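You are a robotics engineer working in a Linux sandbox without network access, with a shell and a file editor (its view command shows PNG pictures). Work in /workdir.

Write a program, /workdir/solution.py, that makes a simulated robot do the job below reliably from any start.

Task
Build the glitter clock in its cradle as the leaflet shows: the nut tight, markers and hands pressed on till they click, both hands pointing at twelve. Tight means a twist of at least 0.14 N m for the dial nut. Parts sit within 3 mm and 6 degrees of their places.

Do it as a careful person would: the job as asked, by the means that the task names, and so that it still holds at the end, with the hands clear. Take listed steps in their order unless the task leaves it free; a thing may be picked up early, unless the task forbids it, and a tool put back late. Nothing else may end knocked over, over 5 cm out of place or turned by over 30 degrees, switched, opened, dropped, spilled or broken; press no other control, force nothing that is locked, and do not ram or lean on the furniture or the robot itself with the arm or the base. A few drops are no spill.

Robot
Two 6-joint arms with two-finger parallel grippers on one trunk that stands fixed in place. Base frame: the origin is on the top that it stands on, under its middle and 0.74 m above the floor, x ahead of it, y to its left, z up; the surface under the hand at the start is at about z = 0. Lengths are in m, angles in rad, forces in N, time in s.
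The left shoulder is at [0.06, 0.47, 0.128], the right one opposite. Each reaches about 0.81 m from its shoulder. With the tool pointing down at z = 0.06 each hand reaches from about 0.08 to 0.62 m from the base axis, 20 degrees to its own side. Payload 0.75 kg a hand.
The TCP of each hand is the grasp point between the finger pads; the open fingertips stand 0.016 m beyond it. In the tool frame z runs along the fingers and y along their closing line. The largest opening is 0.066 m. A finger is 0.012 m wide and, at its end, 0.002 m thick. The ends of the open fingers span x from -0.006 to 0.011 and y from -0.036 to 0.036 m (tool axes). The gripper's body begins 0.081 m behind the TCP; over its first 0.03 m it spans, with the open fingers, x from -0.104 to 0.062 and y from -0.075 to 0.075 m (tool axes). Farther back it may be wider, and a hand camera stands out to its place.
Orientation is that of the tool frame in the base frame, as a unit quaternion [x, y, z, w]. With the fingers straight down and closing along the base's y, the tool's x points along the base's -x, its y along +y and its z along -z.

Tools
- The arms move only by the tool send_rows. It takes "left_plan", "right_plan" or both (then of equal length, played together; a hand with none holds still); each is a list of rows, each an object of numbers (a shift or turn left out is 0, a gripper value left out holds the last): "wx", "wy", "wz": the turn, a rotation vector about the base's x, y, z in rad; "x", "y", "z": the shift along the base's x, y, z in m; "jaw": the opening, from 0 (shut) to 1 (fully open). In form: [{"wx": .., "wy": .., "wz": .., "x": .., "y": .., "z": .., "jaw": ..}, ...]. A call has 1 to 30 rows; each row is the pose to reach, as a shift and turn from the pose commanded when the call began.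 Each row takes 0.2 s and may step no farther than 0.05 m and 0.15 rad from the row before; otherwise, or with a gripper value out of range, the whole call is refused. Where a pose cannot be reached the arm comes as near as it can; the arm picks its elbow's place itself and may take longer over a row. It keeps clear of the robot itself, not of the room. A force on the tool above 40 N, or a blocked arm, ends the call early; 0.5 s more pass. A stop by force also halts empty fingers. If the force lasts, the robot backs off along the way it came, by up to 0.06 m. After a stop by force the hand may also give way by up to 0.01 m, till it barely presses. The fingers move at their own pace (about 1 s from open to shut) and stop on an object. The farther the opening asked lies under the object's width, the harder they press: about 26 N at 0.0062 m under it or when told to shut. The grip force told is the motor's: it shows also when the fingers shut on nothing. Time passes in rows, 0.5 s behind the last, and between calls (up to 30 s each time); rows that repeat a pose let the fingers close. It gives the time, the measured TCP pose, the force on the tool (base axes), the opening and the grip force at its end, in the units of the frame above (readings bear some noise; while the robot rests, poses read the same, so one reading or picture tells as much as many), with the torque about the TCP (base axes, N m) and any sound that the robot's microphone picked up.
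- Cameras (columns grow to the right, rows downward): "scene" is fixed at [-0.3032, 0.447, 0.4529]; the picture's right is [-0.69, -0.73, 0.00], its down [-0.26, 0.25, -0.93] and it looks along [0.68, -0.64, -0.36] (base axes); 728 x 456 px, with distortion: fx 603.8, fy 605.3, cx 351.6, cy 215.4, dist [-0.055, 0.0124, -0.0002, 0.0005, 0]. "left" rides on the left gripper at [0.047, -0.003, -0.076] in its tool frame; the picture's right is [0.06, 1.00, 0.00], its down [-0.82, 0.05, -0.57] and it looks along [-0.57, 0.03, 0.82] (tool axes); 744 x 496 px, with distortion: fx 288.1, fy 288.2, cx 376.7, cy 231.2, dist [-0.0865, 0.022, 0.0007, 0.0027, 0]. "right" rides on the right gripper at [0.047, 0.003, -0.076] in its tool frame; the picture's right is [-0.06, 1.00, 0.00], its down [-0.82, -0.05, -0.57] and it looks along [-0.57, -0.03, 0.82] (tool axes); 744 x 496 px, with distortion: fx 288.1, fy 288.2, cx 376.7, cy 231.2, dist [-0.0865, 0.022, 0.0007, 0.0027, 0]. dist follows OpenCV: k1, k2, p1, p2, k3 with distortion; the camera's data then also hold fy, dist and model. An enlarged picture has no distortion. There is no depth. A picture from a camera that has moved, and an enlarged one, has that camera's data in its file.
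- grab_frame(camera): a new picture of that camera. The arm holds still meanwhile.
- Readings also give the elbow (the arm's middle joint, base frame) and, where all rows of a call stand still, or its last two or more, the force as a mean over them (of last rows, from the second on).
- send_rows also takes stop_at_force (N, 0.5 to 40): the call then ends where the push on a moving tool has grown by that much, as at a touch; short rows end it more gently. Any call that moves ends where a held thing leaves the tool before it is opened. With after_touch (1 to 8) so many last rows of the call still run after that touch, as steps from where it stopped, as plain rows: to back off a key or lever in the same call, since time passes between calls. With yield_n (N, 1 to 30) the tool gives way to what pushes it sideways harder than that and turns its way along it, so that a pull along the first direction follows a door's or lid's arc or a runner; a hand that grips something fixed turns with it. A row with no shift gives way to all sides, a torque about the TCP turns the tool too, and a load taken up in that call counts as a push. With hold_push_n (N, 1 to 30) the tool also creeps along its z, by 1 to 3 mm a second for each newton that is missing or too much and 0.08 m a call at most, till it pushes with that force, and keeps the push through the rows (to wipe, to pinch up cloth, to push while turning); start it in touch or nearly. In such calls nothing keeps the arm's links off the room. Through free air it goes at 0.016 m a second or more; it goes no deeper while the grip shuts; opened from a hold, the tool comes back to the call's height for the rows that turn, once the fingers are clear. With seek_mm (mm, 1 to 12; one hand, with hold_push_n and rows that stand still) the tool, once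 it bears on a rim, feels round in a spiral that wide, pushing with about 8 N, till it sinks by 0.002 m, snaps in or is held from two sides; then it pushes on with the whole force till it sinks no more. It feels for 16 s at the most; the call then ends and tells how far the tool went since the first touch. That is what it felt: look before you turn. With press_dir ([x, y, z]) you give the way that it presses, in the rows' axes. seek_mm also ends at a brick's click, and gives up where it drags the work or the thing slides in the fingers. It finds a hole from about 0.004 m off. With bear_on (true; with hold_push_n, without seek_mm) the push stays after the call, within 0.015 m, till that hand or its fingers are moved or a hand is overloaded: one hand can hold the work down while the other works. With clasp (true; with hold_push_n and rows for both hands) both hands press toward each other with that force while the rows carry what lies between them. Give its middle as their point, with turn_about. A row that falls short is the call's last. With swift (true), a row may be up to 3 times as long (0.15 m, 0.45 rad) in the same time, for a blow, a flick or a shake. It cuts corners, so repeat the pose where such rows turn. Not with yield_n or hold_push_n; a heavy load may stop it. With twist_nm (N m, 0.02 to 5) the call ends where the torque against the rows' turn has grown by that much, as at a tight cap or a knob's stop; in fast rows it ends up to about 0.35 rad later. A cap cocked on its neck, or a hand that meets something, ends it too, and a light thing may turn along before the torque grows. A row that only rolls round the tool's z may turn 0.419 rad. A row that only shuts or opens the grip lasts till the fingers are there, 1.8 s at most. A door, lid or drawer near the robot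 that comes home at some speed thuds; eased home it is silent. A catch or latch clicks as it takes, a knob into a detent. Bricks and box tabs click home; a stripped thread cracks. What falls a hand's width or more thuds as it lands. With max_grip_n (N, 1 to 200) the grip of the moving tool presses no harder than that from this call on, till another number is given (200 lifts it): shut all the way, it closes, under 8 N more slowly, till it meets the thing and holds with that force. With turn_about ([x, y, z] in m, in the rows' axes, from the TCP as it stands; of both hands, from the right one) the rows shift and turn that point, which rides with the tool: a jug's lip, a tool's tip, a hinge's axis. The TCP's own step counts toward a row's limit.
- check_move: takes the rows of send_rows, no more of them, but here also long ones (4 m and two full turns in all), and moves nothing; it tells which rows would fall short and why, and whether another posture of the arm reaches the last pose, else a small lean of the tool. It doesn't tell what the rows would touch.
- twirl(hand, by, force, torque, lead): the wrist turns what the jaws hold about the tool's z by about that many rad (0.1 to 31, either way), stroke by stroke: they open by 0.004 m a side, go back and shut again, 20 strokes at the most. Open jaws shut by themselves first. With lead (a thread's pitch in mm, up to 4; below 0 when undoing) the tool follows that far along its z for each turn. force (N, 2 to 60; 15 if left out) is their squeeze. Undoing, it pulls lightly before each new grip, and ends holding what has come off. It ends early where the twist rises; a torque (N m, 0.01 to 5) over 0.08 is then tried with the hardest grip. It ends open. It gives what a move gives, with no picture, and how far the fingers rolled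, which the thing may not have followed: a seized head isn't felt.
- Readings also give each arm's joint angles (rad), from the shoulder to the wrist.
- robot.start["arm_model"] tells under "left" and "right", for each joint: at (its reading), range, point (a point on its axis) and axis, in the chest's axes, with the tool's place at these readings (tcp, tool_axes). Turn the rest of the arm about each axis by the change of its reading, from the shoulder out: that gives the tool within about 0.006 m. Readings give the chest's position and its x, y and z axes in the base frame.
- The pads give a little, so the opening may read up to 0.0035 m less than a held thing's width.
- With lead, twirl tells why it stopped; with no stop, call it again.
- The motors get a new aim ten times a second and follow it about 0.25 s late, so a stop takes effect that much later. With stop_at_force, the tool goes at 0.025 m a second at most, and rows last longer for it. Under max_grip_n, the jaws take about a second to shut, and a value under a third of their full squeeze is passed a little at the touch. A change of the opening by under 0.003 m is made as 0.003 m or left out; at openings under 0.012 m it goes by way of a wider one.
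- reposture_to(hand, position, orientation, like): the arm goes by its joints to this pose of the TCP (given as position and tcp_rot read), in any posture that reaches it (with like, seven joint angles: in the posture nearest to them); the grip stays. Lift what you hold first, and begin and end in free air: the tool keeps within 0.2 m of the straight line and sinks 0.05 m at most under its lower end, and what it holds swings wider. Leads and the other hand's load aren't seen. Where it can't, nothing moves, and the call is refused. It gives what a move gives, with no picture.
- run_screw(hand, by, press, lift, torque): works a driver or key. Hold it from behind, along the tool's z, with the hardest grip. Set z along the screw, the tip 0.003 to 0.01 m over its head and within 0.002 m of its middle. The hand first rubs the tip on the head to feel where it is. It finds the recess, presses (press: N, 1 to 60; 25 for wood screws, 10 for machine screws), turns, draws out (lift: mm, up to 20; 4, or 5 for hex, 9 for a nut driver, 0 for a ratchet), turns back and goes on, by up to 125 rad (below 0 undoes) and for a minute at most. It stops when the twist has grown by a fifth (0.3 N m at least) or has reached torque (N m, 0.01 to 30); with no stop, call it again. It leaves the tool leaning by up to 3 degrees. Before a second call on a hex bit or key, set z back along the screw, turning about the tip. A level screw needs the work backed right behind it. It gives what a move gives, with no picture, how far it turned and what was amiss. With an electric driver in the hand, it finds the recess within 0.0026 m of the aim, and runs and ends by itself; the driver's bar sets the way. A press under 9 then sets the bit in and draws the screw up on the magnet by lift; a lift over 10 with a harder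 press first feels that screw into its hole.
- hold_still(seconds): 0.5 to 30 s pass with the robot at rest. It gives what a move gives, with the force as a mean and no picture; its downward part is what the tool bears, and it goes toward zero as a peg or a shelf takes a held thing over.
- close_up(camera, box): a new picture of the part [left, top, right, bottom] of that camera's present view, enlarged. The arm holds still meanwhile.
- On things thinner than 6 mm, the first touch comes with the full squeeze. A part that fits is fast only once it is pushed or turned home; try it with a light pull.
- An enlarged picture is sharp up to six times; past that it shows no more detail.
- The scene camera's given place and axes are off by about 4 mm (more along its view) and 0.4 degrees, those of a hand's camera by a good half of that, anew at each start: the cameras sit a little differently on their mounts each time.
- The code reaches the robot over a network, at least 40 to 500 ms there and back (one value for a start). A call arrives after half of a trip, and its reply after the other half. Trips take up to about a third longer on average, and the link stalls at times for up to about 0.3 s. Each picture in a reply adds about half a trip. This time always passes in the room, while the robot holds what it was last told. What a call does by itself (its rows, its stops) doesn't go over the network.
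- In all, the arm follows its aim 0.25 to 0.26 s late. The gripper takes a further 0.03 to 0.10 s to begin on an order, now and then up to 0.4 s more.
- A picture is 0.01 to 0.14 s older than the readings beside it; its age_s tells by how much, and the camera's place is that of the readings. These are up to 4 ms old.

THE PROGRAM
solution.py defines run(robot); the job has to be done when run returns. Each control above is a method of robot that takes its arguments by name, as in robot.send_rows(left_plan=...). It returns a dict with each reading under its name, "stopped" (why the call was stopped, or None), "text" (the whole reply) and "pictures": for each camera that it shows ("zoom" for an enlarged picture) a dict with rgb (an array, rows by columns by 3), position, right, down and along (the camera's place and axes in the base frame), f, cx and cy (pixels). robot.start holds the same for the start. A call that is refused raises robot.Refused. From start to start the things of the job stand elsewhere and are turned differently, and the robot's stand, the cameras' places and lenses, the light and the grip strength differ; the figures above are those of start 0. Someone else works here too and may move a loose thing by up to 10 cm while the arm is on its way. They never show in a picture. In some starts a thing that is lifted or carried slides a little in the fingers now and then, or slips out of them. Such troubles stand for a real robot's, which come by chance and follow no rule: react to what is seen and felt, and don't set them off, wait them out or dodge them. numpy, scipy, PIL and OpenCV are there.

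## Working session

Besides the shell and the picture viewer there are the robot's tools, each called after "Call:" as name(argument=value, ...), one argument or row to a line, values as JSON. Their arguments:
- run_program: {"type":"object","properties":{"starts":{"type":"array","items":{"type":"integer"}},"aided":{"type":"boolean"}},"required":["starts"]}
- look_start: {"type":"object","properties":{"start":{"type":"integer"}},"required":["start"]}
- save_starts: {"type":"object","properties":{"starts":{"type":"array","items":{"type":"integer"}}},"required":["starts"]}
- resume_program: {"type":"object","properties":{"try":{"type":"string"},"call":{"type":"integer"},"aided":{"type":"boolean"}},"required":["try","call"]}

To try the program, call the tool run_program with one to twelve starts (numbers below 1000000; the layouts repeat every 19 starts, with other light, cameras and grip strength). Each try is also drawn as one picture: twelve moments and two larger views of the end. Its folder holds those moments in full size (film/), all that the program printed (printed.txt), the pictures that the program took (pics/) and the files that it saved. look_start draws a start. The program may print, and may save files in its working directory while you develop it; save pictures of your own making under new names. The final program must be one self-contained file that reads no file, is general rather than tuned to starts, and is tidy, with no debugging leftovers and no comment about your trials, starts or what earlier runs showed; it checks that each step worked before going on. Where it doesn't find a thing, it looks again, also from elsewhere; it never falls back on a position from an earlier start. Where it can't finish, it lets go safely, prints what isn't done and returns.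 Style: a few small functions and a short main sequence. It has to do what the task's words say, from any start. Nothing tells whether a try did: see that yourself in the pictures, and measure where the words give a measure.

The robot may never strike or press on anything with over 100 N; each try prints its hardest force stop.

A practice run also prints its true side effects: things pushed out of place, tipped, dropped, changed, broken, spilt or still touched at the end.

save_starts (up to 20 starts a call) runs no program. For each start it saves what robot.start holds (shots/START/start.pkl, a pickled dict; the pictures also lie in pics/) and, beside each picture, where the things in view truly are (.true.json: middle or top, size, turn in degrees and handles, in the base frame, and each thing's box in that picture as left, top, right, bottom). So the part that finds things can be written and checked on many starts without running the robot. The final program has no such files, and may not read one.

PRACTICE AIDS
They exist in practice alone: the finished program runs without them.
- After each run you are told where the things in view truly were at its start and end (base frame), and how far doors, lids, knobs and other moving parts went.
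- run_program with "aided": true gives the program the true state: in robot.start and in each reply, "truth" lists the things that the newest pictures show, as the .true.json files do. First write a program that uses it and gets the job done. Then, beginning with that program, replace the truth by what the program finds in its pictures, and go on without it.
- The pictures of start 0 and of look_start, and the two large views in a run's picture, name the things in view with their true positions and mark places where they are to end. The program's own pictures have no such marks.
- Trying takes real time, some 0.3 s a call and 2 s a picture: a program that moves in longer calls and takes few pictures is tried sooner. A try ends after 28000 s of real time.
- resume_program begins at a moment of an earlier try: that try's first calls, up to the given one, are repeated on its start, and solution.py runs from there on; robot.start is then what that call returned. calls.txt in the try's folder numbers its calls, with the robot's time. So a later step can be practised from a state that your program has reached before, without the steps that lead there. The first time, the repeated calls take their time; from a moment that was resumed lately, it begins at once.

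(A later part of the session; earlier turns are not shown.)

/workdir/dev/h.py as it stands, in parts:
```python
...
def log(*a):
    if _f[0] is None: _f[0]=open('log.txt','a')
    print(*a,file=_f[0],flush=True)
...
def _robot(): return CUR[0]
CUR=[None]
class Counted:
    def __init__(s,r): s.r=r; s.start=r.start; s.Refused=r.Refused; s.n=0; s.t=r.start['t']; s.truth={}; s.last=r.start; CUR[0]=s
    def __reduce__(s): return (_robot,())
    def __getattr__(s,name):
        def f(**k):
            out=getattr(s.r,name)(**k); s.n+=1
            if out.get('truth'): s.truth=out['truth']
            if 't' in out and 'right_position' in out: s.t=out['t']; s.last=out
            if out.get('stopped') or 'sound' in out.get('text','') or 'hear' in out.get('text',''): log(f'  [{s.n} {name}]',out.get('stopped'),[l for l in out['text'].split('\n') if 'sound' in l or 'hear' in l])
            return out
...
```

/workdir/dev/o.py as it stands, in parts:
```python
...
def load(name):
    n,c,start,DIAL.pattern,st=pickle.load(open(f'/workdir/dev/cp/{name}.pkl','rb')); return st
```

```bash
cd /workdir/dev/src; cat h_job.py; cat ../sum.txt; cat ../o.py
```

```text
from g_skills import *  # DEV


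# ---------------------------------------------------------------- fetching parts with both arms

def work_with(arm):
    """Get the other arm out of the way; the helping arm is calibrated on the tray when it is first needed."""
    park(arm.partner)
    if not arm.calibrated:
        arm.errors = 0 * arm.errors
        look_round(arm)
        calibrate(arm, copy.copy(arm.scene.the(TRAY)), 0.003)


def bring_nearer(builder, thing):
    """Move a part to where the builder can take it well, standing it up on the way if it lies on its side."""
    for arm, shape in itertools.product((builder, builder.partner), dict.fromkeys([thing.shape.kind, thing.shape])):
        if shape is POCKETED or not plan(arm, thing, *free_places(arm, builder, thing, shape), PITCHES):
            continue
        if arm is not builder:
            work_with(arm)
            (measure if thing.shape in BIG else examine)(arm, thing)
            if not thing.sure or thing.shape.kind is not shape.kind:
                return
        choice = plan(arm, thing, *free_places(arm, builder, thing, shape), PITCHES)
        if choice:
            take(arm, thing, choice[0])
            return set_down(arm, choice[1])
        thing.sure = False
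    thing.setbacks += 1
    if thing.setbacks > 2:
        raise Trouble(f"the {thing.shape.name} cannot be gripped")


PITCHES = (-30, -20, -10, 0, 10, 20, 30)


def fetch(arm, kind, base, seats):
    """Take a part of this kind in a grasp that suits one of its seats on the base; tells which."""
    for _ in range(8):
        work_with(arm)
        thing = locate(arm, kind) if kind in BIG else find(arm, kind)
        if thing is None:
            raise Trouble(f"no {kind.name} is to be seen")
        choice = thing.shape not in LYING and plan(arm, thing, base.pose @ seats, pitches=(-10, 0, 10))
        if choice:
            take(arm, thing, choice[0])
            return inv(base.pose) @ choice[1]
        bring_nearer(arm, thing)
    raise Trouble(f"the {kind.name} cannot be brought within reach")


# ---------------------------------------------------------------- the steps of the leaflet

POCKET_FLOOR, DIAL_SEAT = 29.3 * MM, 12.7 * MM


def survey(arm):
    """Find the things on the table, and calibrate the arm on the dial."""
    def discover(shape, level):
        fit = spot_best(scene, pictures, shape, level)
        if fit is None:
            raise Trouble(f"the {shape.name} is not to be seen")
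        log("  discovered", shape.name, to_vector(fit.pose) * 1e3, round(fit.match, 2))  # DEV
        scene.things.append(Thing(shape, levelled(fit.pose, level)))
        return scene.things[-1]

    scene, arm.errors, arm.calibrated, DIAL.pattern = arm.scene, 0 * arm.errors, False, None
    scene.things.clear()
    park(arm.partner)
    pictures = look_round(arm)
    dial = discover(DIAL, STAND.height)
    scene.chart(pictures, dial)
    learn_dial(arm, dial, calibrate(arm, dial, 0.02))
    pictures = [arm.develop(picture.data) for picture in pictures]
    scene.chart(pictures, dial)
    for shape in (CRADLE, MOVEMENT, TRAY):
        discover(shape, 0)
    for picture in pictures:
        notice(scene, picture)


def inspect(arm, thing):
    """The pose that a part which was just put down truly has."""
    pictures = []
    for yaw in (-55 * DEG, 55 * DEG):
        look_at(arm, thing.middle, thing.shape.radius + 0.12, yaw, 30)
        pictures.append(arm.picture(thing.middle + (0, 0, thing.shape.height), thing.shape.radius + 0.01))
    fit = Fit(pictures, thing.shape, thing.pose, (3, 3, 3, 5, 5, 5), (6, 4, 2, 1, 0.5))
    log("  inspected", thing.shape.name, np.round(difference(fit.pose, thing.pose) * 1e3, 1), round(fit.match, 2))  # DEV
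    thing.pose, thing.sure = fit.pose, fit.match > 0.25
    return fit.pose


def is_at(thing, frame, shift, turn):
    miss = difference(thing.pose, frame)
    log("  is_at", thing.shape.name, np.round(miss * 1e3, 1))  # DEV
    return thing.sure and norm(miss[:2]) < shift and abs(miss[2]) < 2.5 * MM and norm(miss[3:]) < turn


def fit_movement(arm):
    cradle, movement = locate(arm, CRADLE), arm.scene.the(MOVEMENT)
    seat = fetch(arm, MOVEMENT, cradle, pose([(0, 0, POCKET_FLOOR)]))
    carry(arm, cradle.pose @ seat, 0.04)
    aim(arm, cradle, seat, (0.03, 0.012))
    tip_in(arm, cradle.pose @ seat)
    let_go(arm)
    inspect(arm, movement)
    if not is_at(movement, cradle.pose @ seat, 8 * MM, 4 * DEG):
        raise Trouble("the movement does not lie in its pocket")
    cradle.pose, movement.pose = levelled(movement.pose, 0), levelled(movement.pose, POCKET_FLOOR)
    cradle.fitted = movement.fitted = True


def glimpse(arm, movement):
    """Hold the dial beside the movement, to see past it where that is."""
    aside = pose(-1.45 * inv(arm.hold)[:3, 3] * (1, 1, 0))
    tools = raised(movement.pose, DIAL_SEAT + 0.05) @ turns(12) @ aside @ inv(arm.hold)
    costs = arm.awkwardness(tools, arm.width) + wrapped(np.arange(12) * np.pi / 6) ** 2
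    if np.isfinite(costs.min()):
        arm.travel(tools[costs.argmin()], step=0.025)
        look_at_load(arm)
        sight(arm, movement, movement.middle, 0.05)


def fit_dial(arm):
    scene = arm.scene
    movement, dial = locate(arm, MOVEMENT), locate(arm, DIAL)
    if dial.place[2] > 0.03 and norm(dial.place - movement.place) > 0.1:
        scene.stand.pose = levelled(dial.pose, 0)
    seat = fetch(arm, DIAL, movement, pose([(0, 0, DIAL_SEAT)]))
    glimpse(arm, movement)
    goal = movement.pose @ seat
    carry(arm, goal, 0.05)
    for _ in range(3):
        for height in (0.04, 0.033, 0.025):
            look_at_load(arm)
            arm.settle(raised(goal, height) @ inv(arm.hold), 0.6 * MM, 6)
        if arm.lower(goal @ inv(arm.hold)) < 4 * MM:
            break
    let_go(arm)
    inspect(arm, dial)
    if not is_at(dial, goal, 4 * MM, 4 * DEG):
        raise Trouble("the dial does not lie on the movement")
    dial.pose, dial.fitted = levelled(dial.pose, POCKET_FLOOR + DIAL_SEAT), True
    for thing in (movement, scene.the(CRADLE)):
        thing.pose[:2, 3] = dial.place[:2]


def start_nut(arm):
    dial, (rim, rest) = locate(arm, DIAL), SEATS[NUT]
    seat = fetch(arm, NUT, dial, pose((0, 0, rest * MM)) @ turns(24))
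    nut = arm.load
    carry(arm, dial.pose @ seat, (rim - rest + 25) * MM)
    aim(arm, dial, seat, [(rim - rest + 20) * MM])
    if not any(insert(arm, dial, seat) > (rim - rest - 3) * MM for _ in range(4)):
        raise Trouble("the nut does not go down the shaft")
    let_go(arm)
    nut.pose, nut.fitted = raised(dial.pose, FACE), True


def tighten_nut(arm):
    tighten(arm, locate(arm, DIAL))


def fit_marker(arm, hour):
    dial, kind = locate(arm, DIAL), SMALL if hour % 3 else LARGE
    click_in(arm, dial, fetch(arm, kind, dial, pose(MM * np.r_[socket_place(hour), SEATS[kind][1]]) @ turns(24)))


def fit_hand(arm, kind):
    dial = locate(arm, DIAL)
    click_in(arm, dial, fetch(arm, kind, dial, pose([(0, 0, SEATS[kind][1] * MM)])))


def point_at_twelve(arm, kind):
    """Measure where a hand points, and turn it by its hub if that is not twelve."""
    dial, hand = locate(arm, DIAL), arm.scene.the(kind)
    for _ in range(3):
        goal = raised(dial.pose, SEATS[kind][1] * MM)
        inspect(arm, hand)
        error = heading(inv(goal) @ hand.pose)
        log("  pointing", round(error / DEG, 1), np.round(difference(hand.pose, goal) * 1e3, 1))  # DEV
        if hand.sure and abs(error) < 3 * DEG:
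            return
        hand.pose = goal @ spin(2, error * hand.sure)
        choice = hand.sure and plan(arm, hand, goal[None])
        if choice:
            grab(arm, hand, choice[0])
            arm.roll(error, 0.03)
            let_go(arm)
    raise Trouble(f"the {kind.name} does not point at twelve")


STEPS = [("finding the parts", survey), ("the movement", fit_movement), ("the dial", fit_dial),
         ("putting on the nut", start_nut), ("tightening the nut", tighten_nut),
         *[(f"the marker at {hour}", fit_marker, hour) for hour in (12, 3, 6, 9, 1, 2, 4, 5, 7, 8, 10, 11)],
         ("the hour hand", fit_hand, HOUR_HAND), ("the hour hand's direction", point_at_twelve, HOUR_HAND),
         ("the minute hand", fit_hand, MINUTE_HAND), ("the minute hand's direction", point_at_twelve, MINUTE_HAND)]


# ---------------------------------------------------------------- the main sequence

def recover(builder, thorough):
    """Lift the hands, look at the table afresh, and put down what is held."""
    for arm in (builder, builder.partner):
        if arm.tool[2, 3] < 0.12:
            arm.glide(raised(arm.tool, 0.04), step=0.006)
    if builder.scene.the(TRAY) is None:
        return
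    arm = builder.partner if builder.partner.load else builder
    work_with(arm)
    search(arm)
    if arm.load:
        check_grip(arm)
        goals, costs = free_places(arm, builder, arm.load, arm.load.shape)
        if arm.load.shape is DIAL:
            goals, costs = raised(arm.scene.stand.pose, STAND.height)[None], 0
        costs = costs + arm.awkwardness(raised(goals, 8 * MM) @ inv(arm.hold), GRIPS[arm.load.shape][2] * MM)
        set_down(arm, goals[costs.argmin()])
    elif thorough:
        work_with(builder.partner)
        search(builder.partner)
    work_with(builder)


def attempt(builder, name, step, *details):
    """Carry out a step, starting it afresh after trouble; tells whether it is done."""
    for count in range(6):
        try:
            if count:
                recover(builder, count % 3 == 2)
            log("STEP", name, count, "t", builder.robot.t, "call", builder.robot.n)  # DEV
            step(builder, *details)
            return True
        except (Trouble, builder.robot.Refused) as trouble:
            print(f"Trouble with {name}: {trouble}")
            log("TROUBLE", name, trouble)  # DEV
    return False


def run(robot):
    scene = Scene()
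    builder, helper = Arm(robot, "right", scene), Arm(robot, "left", scene)
    builder.partner, helper.partner = helper, builder
    for index, step in enumerate(STEPS):
        if not attempt(builder, *step):
            print("Not done:", ", ".join(name for name, *_ in STEPS[index:]))
            break
    park(builder)
== start 0 [0.2903, 0.0053, 0.2178] [0.2664, -0.2331, 0.3359] [0.0001, -0.0, 0.1279]
   clock cradle [0.404, -0.241, 0.021] [0.14, 0.14, 0.042] yaw -178.0 tilt 0 [0.0, 0.042] 
   clock movement [0.113, -0.256, 0.024] [0.056, 0.066, 0.048] yaw -76.0 tilt 0 [0.0, 0.049] 
   dial nut [0.437, -0.04, 0.005] [0.022, 0.022, 0.009] yaw -122.0 tilt 0 [0.0, 0.009] 
   glitter clock dial [0.408, -0.453, 0.05] [0.16, 0.16, 0.01] yaw -84.0 tilt 0 [0.045, 0.055] 
   large hour marker [0.113, -0.051, 0.008] [0.016, 0.016, 0.016] yaw 40.0 tilt 0 [0.0, 0.016] 
   large hour marker [0.308, -0.056, 0.012] [0.016, 0.016, 0.016] yaw -90.0 tilt 0 [0.004, 0.02] 
   large hour marker [0.308, 0.079, 0.012] [0.016, 0.016, 0.016] yaw -90.0 tilt 0 [0.004, 0.02] 
   large hour marker [0.317, -0.142, 0.008] [0.016, 0.016, 0.016] yaw 90.0 tilt 0 [0.0, 0.016] 
   small hour marker [0.192, 0.111, 0.007] [0.013, 0.013, 0.016] yaw 105.0 tilt 90 [0.0, 0.013] 
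   small hour marker [0.236, -0.134, 0.007] [0.013, 0.013, 0.016] yaw 20.0 tilt 90 [0.0, 0.013] 
   small hour marker [0.263, -0.011, 0.012] [0.013, 0.013, 0.016] yaw -90.0 tilt 0 [0.004, 0.02] 
   small hour marker [0.278, -0.198, 0.007] [0.013, 0.013, 0.016] yaw -131.0 tilt 90 [0.0, 0.013] 
   small hour marker [0.308, -0.011, 0.012] [0.013, 0.013, 0.016] yaw -90.0 tilt 0 [0.004, 0.02] 
   small hour marker [0.308, 0.034, 0.012] [0.013, 0.013, 0.016] yaw -90.0 tilt 0 [0.004, 0.02] 
   small hour marker [0.353, 0.034, 0.012] [0.013, 0.013, 0.016] yaw -90.0 tilt 0 [0.004, 0.02] 
   small hour marker [0.482, 0.025, 0.007] [0.013, 0.013, 0.016] yaw -17.0 tilt 90 [0.0, 0.013] 
== start 1 [0.3507, 0.0516, 0.2181] [0.3126, -0.2784, 0.3003] [0.0, 0.0001, 0.1279]
   clock cradle [0.411, -0.211, 0.021] [0.14, 0.14, 0.042] yaw -12.0 tilt 0 [0.0, 0.042] 
   clock movement [0.146, -0.276, 0.024] [0.056, 0.066, 0.048] yaw 57.0 tilt 0 [0.0, 0.049] 
   dial nut [0.481, -0.083, 0.005] [0.022, 0.022, 0.009] yaw 160.0 tilt 0 [0.0, 0.009] 
   glitter clock dial [0.349, -0.424, 0.05] [0.16, 0.16, 0.01] yaw -95.0 tilt 0 [0.045, 0.055] 
   large hour marker [0.263, 0.034, 0.012] [0.016, 0.016, 0.016] yaw -90.0 tilt 0 [0.004, 0.02] 
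   large hour marker [0.273, -0.123, 0.008] [0.016, 0.016, 0.016] yaw -121.0 tilt 0 [0.0, 0.016] 
   large hour marker [0.308, 0.079, 0.012] [0.016, 0.016, 0.016] yaw -90.0 tilt 0 [0.004, 0.02] 
   large hour marker [0.353, -0.011, 0.012] [0.016, 0.016, 0.016] yaw -90.0 tilt 0 [0.004, 0.02] 
   small hour marker [0.124, -0.111, 0.007] [0.013, 0.013, 0.016] yaw 24.0 tilt 90 [0.0, 0.013] 
   small hour marker [0.172, 0.055, 0.007] [0.013, 0.013, 0.016] yaw -145.0 tilt 90 [0.0, 0.013] 
   small hour marker [0.237, -0.162, 0.007] [0.013, 0.013, 0.016] yaw -11.0 tilt 90 [0.0, 0.013] 
   small hour marker [0.299, -0.043, 0.013] [0.013, 0.013, 0.016] yaw 29.0 tilt 90 [0.004, 0.022] 
   small hour marker [0.308, 0.034, 0.012] [0.013, 0.013, 0.016] yaw -90.0 tilt 0 [0.004, 0.02] 
   small hour marker [0.353, 0.034, 0.012] [0.013, 0.013, 0.016] yaw -90.0 tilt 0 [0.004, 0.02] 
   small hour marker [0.4, 0.065, 0.007] [0.013, 0.013, 0.016] yaw 91.0 tilt 90 [0.0, 0.013] 
   small hour marker [0.406, -0.09, 0.007] [0.013, 0.013, 0.016] yaw 102.0 tilt 90 [0.0, 0.013] 
== start 2 [0.2894, 0.0183, 0.218] [0.2861, -0.3425, 0.2691] [-0.0002, -0.0, 0.1281]
   clock cradle [0.303, -0.224, 0.021] [0.14, 0.14, 0.042] yaw 167.0 tilt 0 [0.0, 0.042] 
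   clock movement [0.104, -0.326, 0.024] [0.056, 0.066, 0.048] yaw 115.0 tilt 0 [0.0, 0.049] 
   dial nut [0.39, -0.088, 0.005] [0.022, 0.022, 0.009] yaw -15.0 tilt 0 [0.0, 0.009] 
   glitter clock dial [0.257, -0.463, 0.05] [0.16, 0.16, 0.01] yaw -79.0 tilt 0 [0.045, 0.055] 
   large hour marker [0.213, -0.016, 0.012] [0.016, 0.016, 0.016] yaw -90.0 tilt 0 [0.004, 0.02] 
   large hour marker [0.258, -0.106, 0.012] [0.016, 0.016, 0.016] yaw -90.0 tilt 0 [0.004, 0.02] 
   large hour marker [0.258, 0.029, 0.012] [0.016, 0.016, 0.016] yaw -90.0 tilt 0 [0.004, 0.02] 
   large hour marker [0.384, -0.049, 0.008] [0.016, 0.016, 0.016] yaw 153.0 tilt 0 [0.0, 0.016] 
   small hour marker [0.061, -0.077, 0.007] [0.013, 0.013, 0.016] yaw -115.0 tilt 90 [0.0, 0.013] 
   small hour marker [0.117, -0.125, 0.007] [0.013, 0.013, 0.016] yaw -106.0 tilt 90 [0.0, 0.013] 
   small hour marker [0.138, -0.215, 0.007] [0.013, 0.013, 0.016] yaw 48.0 tilt 90 [0.0, 0.013] 
   small hour marker [0.258, -0.061, 0.012] [0.013, 0.013, 0.016] yaw -90.0 tilt 0 [0.004, 0.02] 
   small hour marker [0.258, -0.016, 0.012] [0.013, 0.013, 0.016] yaw -90.0 tilt 0 [0.004, 0.02] 
   small hour marker [0.303, -0.106, 0.012] [0.013, 0.013, 0.016] yaw -90.0 tilt 0 [0.004, 0.02] 
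   small hour marker [0.303, -0.016, 0.012] [0.013, 0.013, 0.016] yaw -90.0 tilt 0 [0.004, 0.02] 
   small hour marker [0.345, 0.011, 0.007] [0.013, 0.013, 0.016] yaw -67.0 tilt 90 [0.0, 0.013] 
< truncated lines 302-455 >
... 0.0, 0.1281]
   clock cradle [0.396, -0.348, 0.021] [0.14, 0.14, 0.042] yaw -127.0 tilt 0 [0.0, 0.042] 
   clock movement [0.22, -0.295, 0.024] [0.056, 0.066, 0.048] yaw 81.0 tilt 0 [0.0, 0.049] 
   dial nut [0.467, -0.178, 0.005] [0.022, 0.022, 0.009] yaw 59.0 tilt 0 [0.0, 0.009] 
   glitter clock dial [0.297, -0.554, 0.05] [0.16, 0.16, 0.01] yaw -103.0 tilt 0 [0.045, 0.055] 
   large hour marker [0.263, -0.066, 0.012] [0.016, 0.016, 0.016] yaw -90.0 tilt 0 [0.004, 0.02] 
   large hour marker [0.308, -0.156, 0.012] [0.016, 0.016, 0.016] yaw -90.0 tilt 0 [0.004, 0.02] 
   large hour marker [0.308, -0.021, 0.012] [0.016, 0.016, 0.016] yaw -90.0 tilt 0 [0.004, 0.02] 
   large hour marker [0.353, -0.111, 0.012] [0.016, 0.016, 0.016] yaw -90.0 tilt 0 [0.004, 0.02] 
   small hour marker [0.081, -0.098, 0.007] [0.013, 0.013, 0.016] yaw 46.0 tilt 90 [0.0, 0.013] 
   small hour marker [0.118, -0.218, 0.007] [0.013, 0.013, 0.016] yaw 91.0 tilt 90 [0.0, 0.013] 
   small hour marker [0.194, -0.181, 0.007] [0.013, 0.013, 0.016] yaw -83.0 tilt 90 [0.0, 0.013] 
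   small hour marker [0.308, -0.111, 0.012] [0.013, 0.013, 0.016] yaw -90.0 tilt 0 [0.004, 0.02] 
   small hour marker [0.308, -0.066, 0.012] [0.013, 0.013, 0.016] yaw -90.0 tilt 0 [0.004, 0.02] 
   small hour marker [0.353, -0.066, 0.012] [0.013, 0.013, 0.016] yaw -90.0 tilt 0 [0.004, 0.02] 
   small hour marker [0.353, -0.021, 0.012] [0.013, 0.013, 0.016] yaw -90.0 tilt 0 [0.004, 0.02] 
   small hour marker [0.414, -0.213, 0.007] [0.013, 0.013, 0.016] yaw -129.0 tilt 90 [0.0, 0.013] 
== start 13 [0.2864, 0.0462, 0.2698] [0.3963, -0.4708, 0.266] [-0.0001, -0.0001, 0.128]
   clock cradle [0.268, -0.194, 0.021] [0.14, 0.14, 0.042] yaw -90.0 tilt 0 [0.0, 0.042] 
   clock movement [0.115, -0.241, 0.024] [0.056, 0.066, 0.048] yaw 35.0 tilt 0 [0.0, 0.049] 
   dial nut [0.371, -0.069, 0.005] [0.022, 0.022, 0.009] yaw -77.0 tilt 0 [0.0, 0.009] 
   glitter clock dial [0.247, -0.398, 0.05] [0.16, 0.16, 0.01] yaw -92.0 tilt 0 [0.045, 0.055] 
   large hour marker [0.127, 0.004, 0.012] [0.016, 0.016, 0.016] yaw -90.0 tilt 0 [0.004, 0.02] 
   large hour marker [0.172, -0.086, 0.012] [0.016, 0.016, 0.016] yaw -90.0 tilt 0 [0.004, 0.02] 
   large hour marker [0.173, 0.049, 0.012] [0.016, 0.016, 0.016] yaw -90.0 tilt 0 [0.004, 0.02] 
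   large hour marker [0.217, -0.042, 0.012] [0.016, 0.016, 0.016] yaw -90.0 tilt 0 [0.004, 0.02] 
   small hour marker [0.127, -0.086, 0.012] [0.013, 0.013, 0.016] yaw -90.0 tilt 0 [0.004, 0.02] 
   small hour marker [0.127, -0.041, 0.012] [0.013, 0.013, 0.016] yaw -90.0 tilt 0 [0.004, 0.02] 
   small hour marker [0.128, 0.049, 0.012] [0.013, 0.013, 0.016] yaw -90.0 tilt 0 [0.004, 0.02] 
   small hour marker [0.172, -0.041, 0.012] [0.013, 0.013, 0.016] yaw -90.0 tilt 0 [0.004, 0.02] 
   small hour marker [0.172, 0.004, 0.012] [0.013, 0.013, 0.016] yaw -90.0 tilt 0 [0.004, 0.02] 
   small hour marker [0.217, 0.003, 0.012] [0.013, 0.013, 0.016] yaw -90.0 tilt 0 [0.004, 0.02] 
   small hour marker [0.315, 0.067, 0.007] [0.013, 0.013, 0.016] yaw -75.0 tilt 90 [0.0, 0.013] 
   small hour marker [0.316, -0.068, 0.007] [0.013, 0.013, 0.016] yaw -91.0 tilt 90 [0.0, 0.013] 
== start 14 [0.2851, 0.057, 0.2649] [0.2929, -0.1999, 0.307] [0.0, 0.0001, 0.1281]
   clock cradle [0.405, -0.228, 0.021] [0.14, 0.14, 0.042] yaw 170.0 tilt 0 [0.0, 0.042] 
   clock movement [0.155, -0.202, 0.024] [0.056, 0.066, 0.048] yaw 121.0 tilt 0 [0.0, 0.049] 
   dial nut [0.44, -0.068, 0.005] [0.022, 0.022, 0.009] yaw 3.0 tilt 0 [0.0, 0.009] 
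   glitter clock dial [0.39, -0.436, 0.05] [0.16, 0.16, 0.01] yaw -84.0 tilt 0 [0.045, 0.055] 
   large hour marker [0.263, 0.034, 0.012] [0.016, 0.016, 0.016] yaw -90.0 tilt 0 [0.004, 0.02] 
   large hour marker [0.28, -0.145, 0.008] [0.016, 0.016, 0.016] yaw 138.0 tilt 0 [0.0, 0.016] 
   large hour marker [0.308, 0.079, 0.012] [0.016, 0.016, 0.016] yaw -90.0 tilt 0 [0.004, 0.02] 
   large hour marker [0.45, -0.12, 0.008] [0.016, 0.016, 0.016] yaw 88.0 tilt 0 [0.0, 0.016] 
   small hour marker [0.084, 0.03, 0.007] [0.013, 0.013, 0.016] yaw -158.0 tilt 90 [0.0, 0.013] 
   small hour marker [0.203, -0.049, 0.007] [0.013, 0.013, 0.016] yaw 22.0 tilt 90 [0.0, 0.013] 
   small hour marker [0.281, -0.225, 0.007] [0.013, 0.013, 0.016] yaw -55.0 tilt 90 [0.0, 0.013] 
   small hour marker [0.308, -0.011, 0.012] [0.013, 0.013, 0.016] yaw -90.0 tilt 0 [0.004, 0.02] 
   small hour marker [0.308, 0.034, 0.012] [0.013, 0.013, 0.016] yaw -90.0 tilt 0 [0.004, 0.02] 
   small hour marker [0.353, -0.056, 0.012] [0.013, 0.013, 0.016] yaw -90.0 tilt 0 [0.004, 0.02] 
   small hour marker [0.353, 0.034, 0.012] [0.013, 0.013, 0.016] yaw -90.0 tilt 0 [0.004, 0.02] 
   small hour marker [0.436, 0.071, 0.007] [0.013, 0.013, 0.016] yaw -154.0 tilt 90 [0.0, 0.013] 
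== start 15 [0.3526, 0.0362, 0.2181] [0.4455, -0.3628, 0.2202] [-0.0001, 0.0, 0.1281]
   clock cradle [0.364, -0.244, 0.021] [0.14, 0.14, 0.042] yaw -17.0 tilt 0 [0.0, 0.042] 
   clock movement [0.216, -0.194, 0.024] [0.056, 0.066, 0.048] yaw -63.0 tilt 0 [0.0, 0.049] 
   dial nut [0.488, -0.137, 0.005] [0.022, 0.022, 0.009] yaw 138.0 tilt 0 [0.0, 0.009] 
   glitter clock dial [0.329, -0.451, 0.05] [0.16, 0.16, 0.01] yaw -108.0 tilt 0 [0.045, 0.055] 
   large hour marker [0.11, -0.005, 0.008] [0.016, 0.016, 0.016] yaw 117.0 tilt 0 [0.0, 0.016] 
   large hour marker [0.308, -0.056, 0.012] [0.016, 0.016, 0.016] yaw -90.0 tilt 0 [0.004, 0.02] 
   large hour marker [0.308, 0.079, 0.012] [0.016, 0.016, 0.016] yaw -90.0 tilt 0 [0.004, 0.02] 
   large hour marker [0.428, -0.094, 0.008] [0.016, 0.016, 0.016] yaw -180.0 tilt 0 [0.0, 0.016] 
   small hour marker [0.095, 0.109, 0.007] [0.013, 0.013, 0.016] yaw -140.0 tilt 90 [0.0, 0.013] 
   small hour marker [0.112, -0.122, 0.007] [0.013, 0.013, 0.016] yaw 57.0 tilt 90 [0.0, 0.013] 
   small hour marker [0.209, -0.052, 0.007] [0.013, 0.013, 0.016] yaw -55.0 tilt 90 [0.0, 0.013] 
   small hour marker [0.308, -0.011, 0.012] [0.013, 0.013, 0.016] yaw -90.0 tilt 0 [0.004, 0.02] 
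   small hour marker [0.327, 0.024, 0.015] [0.013, 0.013, 0.016] yaw -89.0 tilt 0 [0.007, 0.023] 
   small hour marker [0.353, 0.079, 0.012] [0.013, 0.013, 0.016] yaw -90.0 tilt 0 [0.004, 0.02] 
   small hour marker [0.363, -0.086, 0.007] [0.013, 0.013, 0.016] yaw 43.0 tilt 90 [0.0, 0.013] 
   small hour marker [0.391, 0.043, 0.007] [0.013, 0.013, 0.016] yaw 84.0 tilt 90 [0.0, 0.013] 
== start 16 [0.3481, 0.0676, 0.2179] [0.3527, -0.2249, 0.2201] [0.0001, 0.0003, 0.1281]
   clock cradle [0.325, -0.262, 0.021] [0.14, 0.14, 0.042] yaw -55.0 tilt 0 [0.0, 0.042] 
   clock movement [0.175, -0.306, 0.024] [0.056, 0.066, 0.048] yaw -94.0 tilt 0 [0.0, 0.049] 
   dial nut [0.365, -0.014, 0.005] [0.022, 0.022, 0.009] yaw -66.0 tilt 0 [0.0, 0.009] 
   glitter clock dial [0.266, -0.469, 0.05] [0.16, 0.16, 0.01] yaw -107.0 tilt 0 [0.045, 0.055] 
   large hour marker [0.116, 0.047, 0.008] [0.016, 0.016, 0.016] yaw 117.0 tilt 0 [0.0, 0.016] 
   large hour marker [0.14, -0.217, 0.008] [0.016, 0.016, 0.016] yaw -11.0 tilt 0 [0.0, 0.016] 
   large hour marker [0.258, 0.079, 0.012] [0.016, 0.016, 0.016] yaw -90.0 tilt 0 [0.004, 0.02] 
   large hour marker [0.303, -0.011, 0.012] [0.016, 0.016, 0.016] yaw -90.0 tilt 0 [0.004, 0.02] 
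   small hour marker [0.166, -0.182, 0.007] [0.013, 0.013, 0.016] yaw 165.0 tilt 90 [0.0, 0.013] 
   small hour marker [0.213, 0.079, 0.012] [0.013, 0.013, 0.016] yaw -90.0 tilt 0 [0.004, 0.02] 
   small hour marker [0.258, -0.011, 0.012] [0.013, 0.013, 0.016] yaw -90.0 tilt 0 [0.004, 0.02] 
   small hour marker [0.283, 0.04, 0.015] [0.013, 0.013, 0.016] yaw 113.0 tilt 0 [0.007, 0.023] 
   small hour marker [0.303, -0.056, 0.012] [0.013, 0.013, 0.016] yaw -90.0 tilt 0 [0.004, 0.02] 
   small hour marker [0.303, 0.079, 0.012] [0.013, 0.013, 0.016] yaw -90.0 tilt 0 [0.004, 0.02] 
   small hour marker [0.319, -0.122, 0.007] [0.013, 0.013, 0.016] yaw -125.0 tilt 90 [0.0, 0.013] 
   small hour marker [0.448, 0.062, 0.007] [0.013, 0.013, 0.016] yaw -133.0 tilt 90 [0.0, 0.013] 
== start 17 [0.3512, 0.0489, 0.2178] [0.2779, -0.2192, 0.3078] [0.0, 0.0002, 0.1283]
   clock cradle [0.363, -0.255, 0.021] [0.14, 0.14, 0.042] yaw 81.0 tilt 0 [0.0, 0.042] 
   clock movement [0.197, -0.252, 0.024] [0.056, 0.066, 0.048] yaw 146.0 tilt 0 [0.0, 0.049] 
   dial nut [0.475, -0.161, 0.005] [0.022, 0.022, 0.009] yaw -117.0 tilt 0 [0.0, 0.009] 
   glitter clock dial [0.386, -0.477, 0.05] [0.16, 0.16, 0.01] yaw -117.0 tilt 0 [0.045, 0.055] 
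   large hour marker [0.229, -0.151, 0.008] [0.016, 0.016, 0.016] yaw -138.0 tilt 0 [0.0, 0.016] 
   large hour marker [0.263, 0.034, 0.012] [0.016, 0.016, 0.016] yaw -90.0 tilt 0 [0.004, 0.02] 
   large hour marker [0.308, 0.079, 0.012] [0.016, 0.016, 0.016] yaw -90.0 tilt 0 [0.004, 0.02] 
   large hour marker [0.465, -0.113, 0.008] [0.016, 0.016, 0.016] yaw -33.0 tilt 0 [0.0, 0.016] 
   small hour marker [0.15, -0.091, 0.007] [0.013, 0.013, 0.016] yaw -77.0 tilt 90 [0.0, 0.013] 
   small hour marker [0.173, -0.012, 0.007] [0.013, 0.013, 0.016] yaw -72.0 tilt 90 [0.0, 0.013] 
   small hour marker [0.186, -0.068, 0.007] [0.013, 0.013, 0.016] yaw 7.0 tilt 90 [0.0, 0.013] 
   small hour marker [0.308, -0.011, 0.012] [0.013, 0.013, 0.016] yaw -90.0 tilt 0 [0.004, 0.02] 
   small hour marker [0.308, 0.034, 0.012] [0.013, 0.013, 0.016] yaw -90.0 tilt 0 [0.004, 0.02] 
   small hour marker [0.353, 0.034, 0.012] [0.013, 0.013, 0.016] yaw -90.0 tilt 0 [0.004, 0.02] 
   small hour marker [0.364, -0.148, 0.007] [0.013, 0.013, 0.016] yaw -111.0 tilt 90 [0.0, 0.013] 
   small hour marker [0.485, 0.053, 0.007] [0.013, 0.013, 0.016] yaw -37.0 tilt 90 [0.0, 0.013] 
== start 18 [0.3456, 0.0764, 0.2186] [0.3457, -0.2356, 0.2206] [-0.0001, 0.0001, 0.1282]
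   clock cradle [0.39, -0.257, 0.021] [0.14, 0.14, 0.042] yaw -74.0 tilt 0 [0.0, 0.042] 
   clock movement [0.156, -0.353, 0.024] [0.056, 0.066, 0.048] yaw 97.0 tilt 0 [0.0, 0.049] 
   dial nut [0.467, -0.129, 0.005] [0.022, 0.022, 0.009] yaw -136.0 tilt 0 [0.0, 0.009] 
   glitter clock dial [0.43, -0.447, 0.05] [0.16, 0.16, 0.01] yaw -81.0 tilt 0 [0.045, 0.055] 
   large hour marker [0.151, -0.064, 0.008] [0.016, 0.016, 0.016] yaw 35.0 tilt 0 [0.0, 0.016] 
   large hour marker [0.308, -0.057, 0.012] [0.016, 0.016, 0.016] yaw -90.0 tilt 0 [0.004, 0.02] 
   large hour marker [0.308, 0.078, 0.012] [0.016, 0.016, 0.016] yaw -90.0 tilt 0 [0.004, 0.02] 
   large hour marker [0.353, -0.012, 0.012] [0.016, 0.016, 0.016] yaw -90.0 tilt 0 [0.004, 0.02] 
   small hour marker [0.104, -0.009, 0.007] [0.013, 0.013, 0.016] yaw 64.0 tilt 90 [0.0, 0.013] 
   small hour marker [0.194, 0.032, 0.007] [0.013, 0.013, 0.016] yaw -152.0 tilt 90 [0.0, 0.013] 
   small hour marker [0.295, -0.133, 0.007] [0.013, 0.013, 0.016] yaw -96.0 tilt 90 [0.0, 0.013] 
   small hour marker [0.308, -0.012, 0.012] [0.013, 0.013, 0.016] yaw -90.0 tilt 0 [0.004, 0.02] 
   small hour marker [0.308, 0.033, 0.012] [0.013, 0.013, 0.016] yaw -90.0 tilt 0 [0.004, 0.02] 
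   small hour marker [0.353, 0.033, 0.012] [0.013, 0.013, 0.016] yaw -90.0 tilt 0 [0.004, 0.02] 
   small hour marker [0.416, 0.054, 0.007] [0.013, 0.013, 0.016] yaw -25.0 tilt 90 [0.0, 0.013] 
   small hour marker [0.441, -0.063, 0.007] [0.013, 0.013, 0.016] yaw 144.0 tilt 90 [0.0, 0.013] 
"""offline: pictures of a run"""
import sys; sys.path.insert(0,'/workdir/dev')
from h import *
import json,importlib,cv2
builtins.log=print
_top=sorted(f for f in os.listdir('/workdir/dev/src') if f.endswith('.py'))[-1][:-3]
globals().update({k:v for k,v in vars(importlib.import_module(_top)).items() if not k.startswith('__')})
class Run:
    def __init__(s,name):
        s.dir=sorted(glob.glob(f'/workdir/runs/{name}*'))[0]; s.meta={}; f=open(s.dir+'/meta.pkl','rb')
        while True:
            try: m=pickle.load(f); s.meta[m['k']]=m
            except EOFError: break
        s.files=[(p[:-5]+'.png',json.load(open(p))) for p in sorted(glob.glob(s.dir+'/pics/*.json')) if '.true' not in p]
        for m in s.meta.values():
            if m['pattern'] is not None: DIAL.pattern=m['pattern']
    def file(s,k):
        m=s.meta[k]; c=[f for f,j in s.files if abs(j['f']-m['data']['f'])<.06 and np.abs(np.subtract(j['position'],m['data']['position'])).max()<1e-4 and abs(j['cx']-m['data']['cx'])<.06]
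        n=sum(1 for i in s.meta if i<k and s.meta[i]['data']['f']==m['data']['f'] and s.meta[i]['data']['cx']==m['data']['cx'] and np.abs(np.subtract(s.meta[i]['data']['position'],m['data']['position'])).max()<1e-4)
        return c[min(n,len(c)-1)]
    def arm(s,k):
        m=s.meta[k]; a=Arm.__new__(Arm); a.side=m['side']; a.shoulder=np.array([.06,.47 if a.side=='left' else -.47,.128]); a.errors,a.tint,a.mount,a.width=m['errors'],m['tint'],m['mount'],m['opening']; a.scene=Scene(); a.load=a.hold=None
        a.joints=solve_joints(camera_pose(m['data'])@inv(a.mount),a.shoulder); return a
    def pic(s,k,cal=None):
        m=s.meta[k]; a=s.arm(cal or k); p=a.develop({**m['data'],'rgb':cv2.imread(s.file(k))[:,:,::-1],'opening':m['opening']}); p.tool=a.true_tool(p.joints); p.truth=m['truth']; p.things=m['things']; return p
def show(p,size=None,gain=170):
    im=np.clip(p.data['rgb']*(gain/p.white[1]),0,255).astype(np.uint8)[:,:,::-1].copy()
    return im if size is None else cv2.resize(im,size,interpolation=cv2.INTER_AREA)
def dots(im,p,pts,col=(0,255,0),r=20):
    for a in p.project(np.reshape(pts,(-1,3))): cv2.circle(im,tuple(int(v) for v in np.clip(a,-1e4,1e4)*16),r,col,-1,cv2.LINE_AA,4)
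    return im
def draw(p,shape,T,reach=1,count=120,size=None,im=None):
    im=show(p) if im is None else im
    pts,n,mk=contour(p,shape,T,count); uv=p.project(moved(T,pts)); sh,cl,shown=find_edges(p,shape.material,uv,n,mk,reach*MM*p.pixels_per_metre(T[:3,3]))
    for a,b,c,d in zip(uv,n,sh,cl):
        cv2.circle(im,tuple(int(v) for v in a*16),24,(0,255,0) if d>.3 else (0,0,255),-1,cv2.LINE_AA,4)
        if d>.3: cv2.line(im,tuple(int(v) for v in a*16),tuple(int(v) for v in (a+b*c)*16),(255,255,0),1,cv2.LINE_AA,4)
    return im if size is None else cv2.resize(im,size,interpolation=cv2.INTER_AREA)
def mont(ims,cols,size=None,name='/tmp/m1.png'):
    if size: ims=[cv2.resize(i,size,interpolation=cv2.INTER_AREA) for i in ims]
    ims=list(ims)+[ims[0]*0]*(-len(ims)%cols); cv2.imwrite(name,np.vstack([np.hstack(ims[i:i+cols]) for i in range(0,len(ims),cols)]))
if __name__=='__main__':
    r=Run(sys.argv[1]); cols=int(sys.argv[2]); w=int(sys.argv[3]); ims=[]
    for k in map(int,sys.argv[4:]):
        im=show(r.pic(k)); sc=min(w/im.shape[1],w*.75/im.shape[0]); im=cv2.resize(im,None,fx=sc,fy=sc,interpolation=cv2.INTER_AREA); c=np.zeros((int(w*.75)+1,w+1,3),np.uint8); c[:im.shape[0],:im.shape[1]]=im; cv2.putText(c,str(k),(4,18),0,.6,(0,0,255),2); ims.append(c)
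    mont(ims,cols)
def load(name):
    n,c,start,DIAL.pattern,st=pickle.load(open(f'/workdir/dev/cp/{name}.pkl','rb')); return st
```

```bash
cd /workdir/dev; python3 - <<'E'
s=open('h.py').read()
s=s.replace("s.last=r.start; CUR[0]=s","s.last=r.start; CUR[0]=s; s.t0=time.time(); s.k=0")
s=s.replace("            out=getattr(s.r,name)(**k); s.n+=1\n","            s.k+=1\n            if s.k>LIMIT[0] or time.time()-s.t0>LIMIT[1]: log('WATCHDOG',s.k,time.time()-s.t0); raise SystemExit\n            out=getattr(s.r,name)(**k); s.n+=1\n")
s=s.replace("CUR=[None]\n","CUR=[None]; LIMIT=[1800,2400]\n")
open('h.py','w').write(s)
E
ls /workdir/runs/041_start3 /workdir/runs/041_start3/film; sed -n 50,58p /workdir/runs/041_start3/calls.txt | cut -c1-300; grep -n "" /workdir/runs/041_start3/log.txt | grep -v " pic " | tail -40 | cut -c1-200; df -h /workdir | tail -1; du -sh /workdir/runs
```

```text
/workdir/runs/041_start3:
calls.txt
film
film.png
log.txt
meta.pkl
pics
printed.txt
solution.py

/workdir/runs/041_start3/film:
00_0s.png
01_18s.png
02_45s.png
03_73s.png
04_91s.png
05_109s.png
06_141s.png
07_171s.png
08_204s.png
09_243s.png
10_307s.png
11_359s.png
50 91.2 s send_rows
51 91.4 s grab_frame
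52 91.7 s close_up
53 94.9 s send_rows
54 96.8 s send_rows
55 101.5 s send_rows
56 101.6 s grab_frame
57 103.7 s send_rows
58 103.9 s grab_frame
99:   adjust [  0.2   0.2   0.1]
101:  view [  0.4  -0.2   0.4   2.1   0.9   0.6] 0.91
102:   adjust [  0.2   0.2   0.2   0.2]
104:  view [  0.5   0.1   0.3  -2.9   1.1   1.0] 0.99
105:   adjust [  0.2   0.3   0.3   0.2   0.4]
107:  view [  2.1   0.0   0.4  -6.5  21.5   5.1] 0.8
108:   adjust [  0.7   0.9   0.7   0.6   1.0   3.7]
110:  view [  0.7   0.2  -0.1  -0.8  -0.7  -0.4] 0.97
111:   adjust [  0.3   0.5   0.4   0.2   0.4   0.2]
113:  view [ -0.1  -0.0   0.0   3.1  -2.7   0.5] 0.96
114:   adjust [  0.4   0.5   0.4   0.2   0.4   0.2   0.3]
118:  MOVED tray [249.2  -9.5   0.0] [253.6 -24.6  -0.9] 0.9808095423940003
119:STEP the movement 2 t 212.8 call 124
124:  measured movement [ 52.6 -316.0   0.5] -67.0 0.65
125:  plan movement right 1.6 0.6
126:  [131 send_rows] stopped in row 12 (right hand): the arm was blocked (upper arm on something outside); the commanded pose is now the measured one []
127:TROUBLE the movement the right arm was stopped on its way: stopped in row 12 (right hand): the arm was blocked (upper arm on something outside); the commanded pose is now the measured one
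128:  [132 send_rows] stopped in row 7 (right hand): the arm was blocked (upper arm on something outside); the commanded pose is now the measured one []
137:STEP the movement 3 t 247.7 call 148
142:  measured movement [ 52.6 -315.8   0.7] -67.0 0.65
143:  plan movement right 1.5 0.6
144:  [155 send_rows] stopped in row 11 (right hand): the arm was blocked (upper arm on something outside); the commanded pose is now the measured one []
145:TROUBLE the movement the right arm was stopped on its way: stopped in row 11 (right hand): the arm was blocked (upper arm on something outside); the commanded pose is now the measured one
146:  [156 send_rows] stopped in row 9 (right hand): the arm was blocked (upper arm on something outside); the commanded pose is now the measured one []
155:STEP the movement 4 t 284.8 call 172
160:  measured movement [ 52.6 -316.1   0.9] -67.0 0.57
161:  plan movement right 1.6 0.6
162:  [179 send_rows] stopped in row 11 (right hand): the arm was blocked (upper arm on something outside); the commanded pose is now the measured one []
163:TROUBLE the movement the right arm was stopped on its way: stopped in row 11 (right hand): the arm was blocked (upper arm on something outside); the commanded pose is now the measured one
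164:  [180 send_rows] stopped in row 9 (right hand): the arm was blocked (upper arm on something outside); the commanded pose is now the measured one []
173:  MOVED cradle [311.7 -241.4   0.5] [311.8 -266.5   1.6] 0.45082268127809205
174:  MOVED cradle [311.8 -266.5   0.5] [311.7 -242.7   0.8] 0.9754497874586814
178:STEP the movement 5 t 340.4 call 204
183:  measured cradle [311.6 -241.4   0.4] -89.5 0.72
188:  measured movement [ 52.8 -315.9   0.7] -67.0 0.62
189:  plan movement right 1.5 0.6
190:  [217 send_rows] stopped in row 11 (right hand): the arm was blocked (upper arm on something outside); the commanded pose is now the measured one []
191:TROUBLE the movement the right arm was stopped on its way: stopped in row 11 (right hand): the arm was blocked (upper arm on something outside); the commanded pose is now the measured one
192:  cpu 18.8
193:FAILED the movement
/dev/vda        252G  4.3G   77G   6% /
2.5G	/workdir/runs
```

```bash
cd /workdir; cat runs/041_start3/printed.txt | head; python3 - <<'E'
import pickle,json
d=pickle.load(open('/workdir/shots/3/start.pkl','rb'))
print(d.keys()); print(json.dumps(d['arm_model']['right'],default=lambda o:o.tolist())[:2500])
E
grep -E "^==|movement|cradle|dial \[" dev/sum.txt | cut -c1-90 | awk '{printf "%s ", $0; if ($1=="glitter") print ""}' | sed -e 's/\[0.14, 0.14, 0.042\]//; s/\[0.056, 0.066, 0.048\]//; s/\[0.16, 0.16, 0.01\]//; s/tilt 0[^c^g]*//g' | sed -e 's/== start \([0-9]*\) [^c]*/\1 /' | cut -c1-200
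```

```text
Trouble with the movement: the right arm was stopped on its way: stopped in row 11 (right hand): the arm was blocked (upper arm on something outside); the commanded pose is now the measured one
Trouble with the movement: the right arm was stopped on its way: stopped in row 11 (right hand): the arm was blocked (upper arm on something outside); the commanded pose is now the measured one
Trouble with the movement: the right arm was stopped on its way: stopped in row 12 (right hand): the arm was blocked (upper arm on something outside); the commanded pose is now the measured one
Trouble with the movement: the right arm was stopped on its way: stopped in row 11 (right hand): the arm was blocked (upper arm on something outside); the commanded pose is now the measured one
Trouble with the movement: the right arm was stopped on its way: stopped in row 11 (right hand): the arm was blocked (upper arm on something outside); the commanded pose is now the measured one
Trouble with the movement: the right arm was stopped on its way: stopped in row 11 (right hand): the arm was blocked (upper arm on something outside); the commanded pose is now the measured one
dict_keys(['stopped', 'text', 't', 'left_position', 'left_tcp_rot', 'left_ft_force', 'left_torque', 'left_width', 'left_grip_force', 'left_joint angles', 'left_elbow', 'right_position', 'right_tcp_rot', 'right_ft_force', 'right_torque', 'right_width', 'right_grip_force', 'right_joint angles', 'right_elbow', 'chest position', 'chest axes', 'pictures', 'arm_model'])
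{"at": [0.66462, -0.05009, 0.0, 1.48301, -0.00017, 1.71967, 0.66305], "range": [[-3.05433, 3.05433], [-1.81514, 1.22173], [0.0, 0.0], [0.03491, 3.10669], [-3.05433, 3.05433], [-1.8326, 2.19911], [-3.05433, 3.05433]], "point": [[0.06, -0.47, -0.048], [0.06, -0.47, 0.0], [0.06, -0.47, 0.0], [0.095, -0.4426, 0.3026], [0.2509, -0.3204, 0.3302], [0.3289, -0.2593, 0.3439], [0.328, -0.26, 0.2392]], "axis": [[0.0, 0.0, 1.0], [-0.6168, 0.7871, 0.0], [0.0, 0.0, 0.0], [-0.6168, 0.7871, 0.0], [0.7797, 0.6109, 0.1375], [-0.6167, 0.7872, -0.0001], [-0.0085, -0.0069, -0.9999]], "slides": [false, false, false, false, false, false, false], "tcp": [0.3272, -0.2607, 0.1442], "tool_axes": [[-1.0, -0.0007, 0.0078], [-0.0008, 1.0, -0.0068], [-0.0077, -0.0069, -0.9999]]}
0 clock cradle [0.404, -0.241, 0.021]  yaw -178.0 clock movement [0.113, -0.256, 0.024]  yaw -76.0 glitter clock dial [0.408, -0.453, 0.05]  yaw -84.0 
1 clock cradle [0.411, -0.211, 0.021]  yaw -12.0 clock movement [0.146, -0.276, 0.024]  yaw 57.0 glitter clock dial [0.349, -0.424, 0.05]  yaw -95.0 
2 clock cradle [0.303, -0.224, 0.021]  yaw 167.0 clock movement [0.104, -0.326, 0.024]  yaw 115.0 glitter clock dial [0.257, -0.463, 0.05]  yaw -79.0 
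3 clock cradle [0.318, -0.244, 0.021]  yaw -90.0 clock movement [0.063, -0.315, 0.024]  yaw -67.0 glitter clock dial [0.263, -0.446, 0.05]  yaw -98.0 
4 clock cradle [0.379, -0.234, 0.021]  yaw -104.0 clock movement [0.198, -0.255, 0.024]  yaw -63.0 glitter clock dial [0.42, -0.422, 0.05]  yaw -85.0 
5 clock cradle [0.368, -0.194, 0.021]  yaw -90.0 clock movement [0.225, -0.426, 0.024]  yaw -25.0 glitter clock dial [0.4, -0.463, 0.05]  yaw -69.0 
6 clock cradle [0.268, -0.194, 0.021]  yaw -90.0 clock movement [0.171, -0.347, 0.024]  yaw -84.0 glitter clock dial [0.332, -0.414, 0.05]  yaw -89.0 
7 clock cradle [0.368, -0.194, 0.021]  yaw -90.0 clock movement [0.196, -0.216, 0.024]  yaw 93.0 glitter clock dial [0.323, -0.382, 0.05]  yaw -93.0 
8 clock cradle [0.401, -0.193, 0.021]  yaw -159.0 clock movement [0.25, -0.206, 0.024]  yaw -105.0 glitter clock dial [0.351, -0.458, 0.05]  yaw -106.0 
9 clock cradle [0.406, -0.217, 0.021]  yaw 64.0 clock movement [0.24, -0.389, 0.024]  yaw 173.0 glitter clock dial [0.388, -0.481, 0.05]  yaw -83.0 
10 clock cradle [0.334, -0.226, 0.021]  yaw -78.0 clock movement [0.13, -0.27, 0.024]  yaw 152.0 glitter clock dial [0.293, -0.423, 0.05]  yaw -95.0 
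11 clock cradle [0.368, -0.194, 0.021]  yaw -90.0 clock movement [0.207, -0.298, 0.024]  yaw 171.0 glitter clock dial [0.389, -0.426, 0.05]  yaw -95.0 
12 clock cradle [0.396, -0.348, 0.021]  yaw -127.0 clock movement [0.22, -0.295, 0.024]  yaw 81.0 glitter clock dial [0.297, -0.554, 0.05]  yaw -103.0 
13 clock cradle [0.268, -0.194, 0.021]  yaw -90.0 clock movement [0.115, -0.241, 0.024]  yaw 35.0 glitter clock dial [0.247, -0.398, 0.05]  yaw -92.0 
14 clock cradle [0.405, -0.228, 0.021]  yaw 170.0 clock movement [0.155, -0.202, 0.024]  yaw 121.0 glitter clock dial [0.39, -0.436, 0.05]  yaw -84.0 
15 clock cradle [0.364, -0.244, 0.021]  yaw -17.0 clock movement [0.216, -0.194, 0.024]  yaw -63.0 glitter clock dial [0.329, -0.451, 0.05]  yaw -108.0 
16 clock cradle [0.325, -0.262, 0.021]  yaw -55.0 clock movement [0.175, -0.306, 0.024]  yaw -94.0 glitter clock dial [0.266, -0.469, 0.05]  yaw -107.0 
17 clock cradle [0.363, -0.255, 0.021]  yaw 81.0 clock movement [0.197, -0.252, 0.024]  yaw 146.0 glitter clock dial [0.386, -0.477, 0.05]  yaw -117.0 
18 clock cradle [0.39, -0.257, 0.021]  yaw -74.0 clock movement [0.156, -0.353, 0.024]  yaw 97.0 glitter clock dial [0.43, -0.447, 0.05]  yaw -81.0 
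```

```bash
cd /workdir/dev; export OMP_NUM_THREADS=1; python3 - <<'E'
import cv2,numpy as np
d='/workdir/runs/041_start3/film/'
ims=[cv2.imread(d+f) for f in('04_91s.png','05_109s.png','09_243s.png','11_359s.png')]
print(ims[0].shape)
cv2.imwrite('/tmp/m1.png',np.vstack([np.hstack(ims[:2]),np.hstack(ims[2:])]))
E
ls /workdir/shots | head -30; ls /workdir/shots/3 /workdir/shots/3/pics; python3 -c "
import json
d=json.load(open('/workdir/shots/3/pics/000_scene.true.json'))
for x in (d if isinstance(d,list) else d.get('things',d)): print({k:x[k] for k in x if k in('name','centre','size','yaw')})
" | grep -v marker
```

```text
(400, 640, 3)
0
1
10
11
12
13
14
15
16
17
18
2
3
4
5
6
7
8
9
/workdir/shots/3:
pics
start.pkl

/workdir/shots/3/pics:
000_left.json
000_left.png
000_left.true.json
000_right.json
000_right.png
000_right.true.json
000_scene.json
000_scene.png
000_scene.true.json
{'name': 'clock cradle', 'centre': [0.318, -0.244, 0.021], 'size': [0.14, 0.14, 0.042], 'yaw': -90.0}
{'name': 'clock movement', 'centre': [0.063, -0.315, 0.024], 'size': [0.056, 0.066, 0.048], 'yaw': -67.0}
{'name': 'glitter clock dial', 'centre': [0.263, -0.446, 0.05], 'size': [0.16, 0.16, 0.01], 'yaw': -98.0}
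{'name': 'dial nut', 'centre': [0.447, -0.2, 0.005], 'size': [0.022, 0.022, 0.009], 'yaw': -179.0}
```

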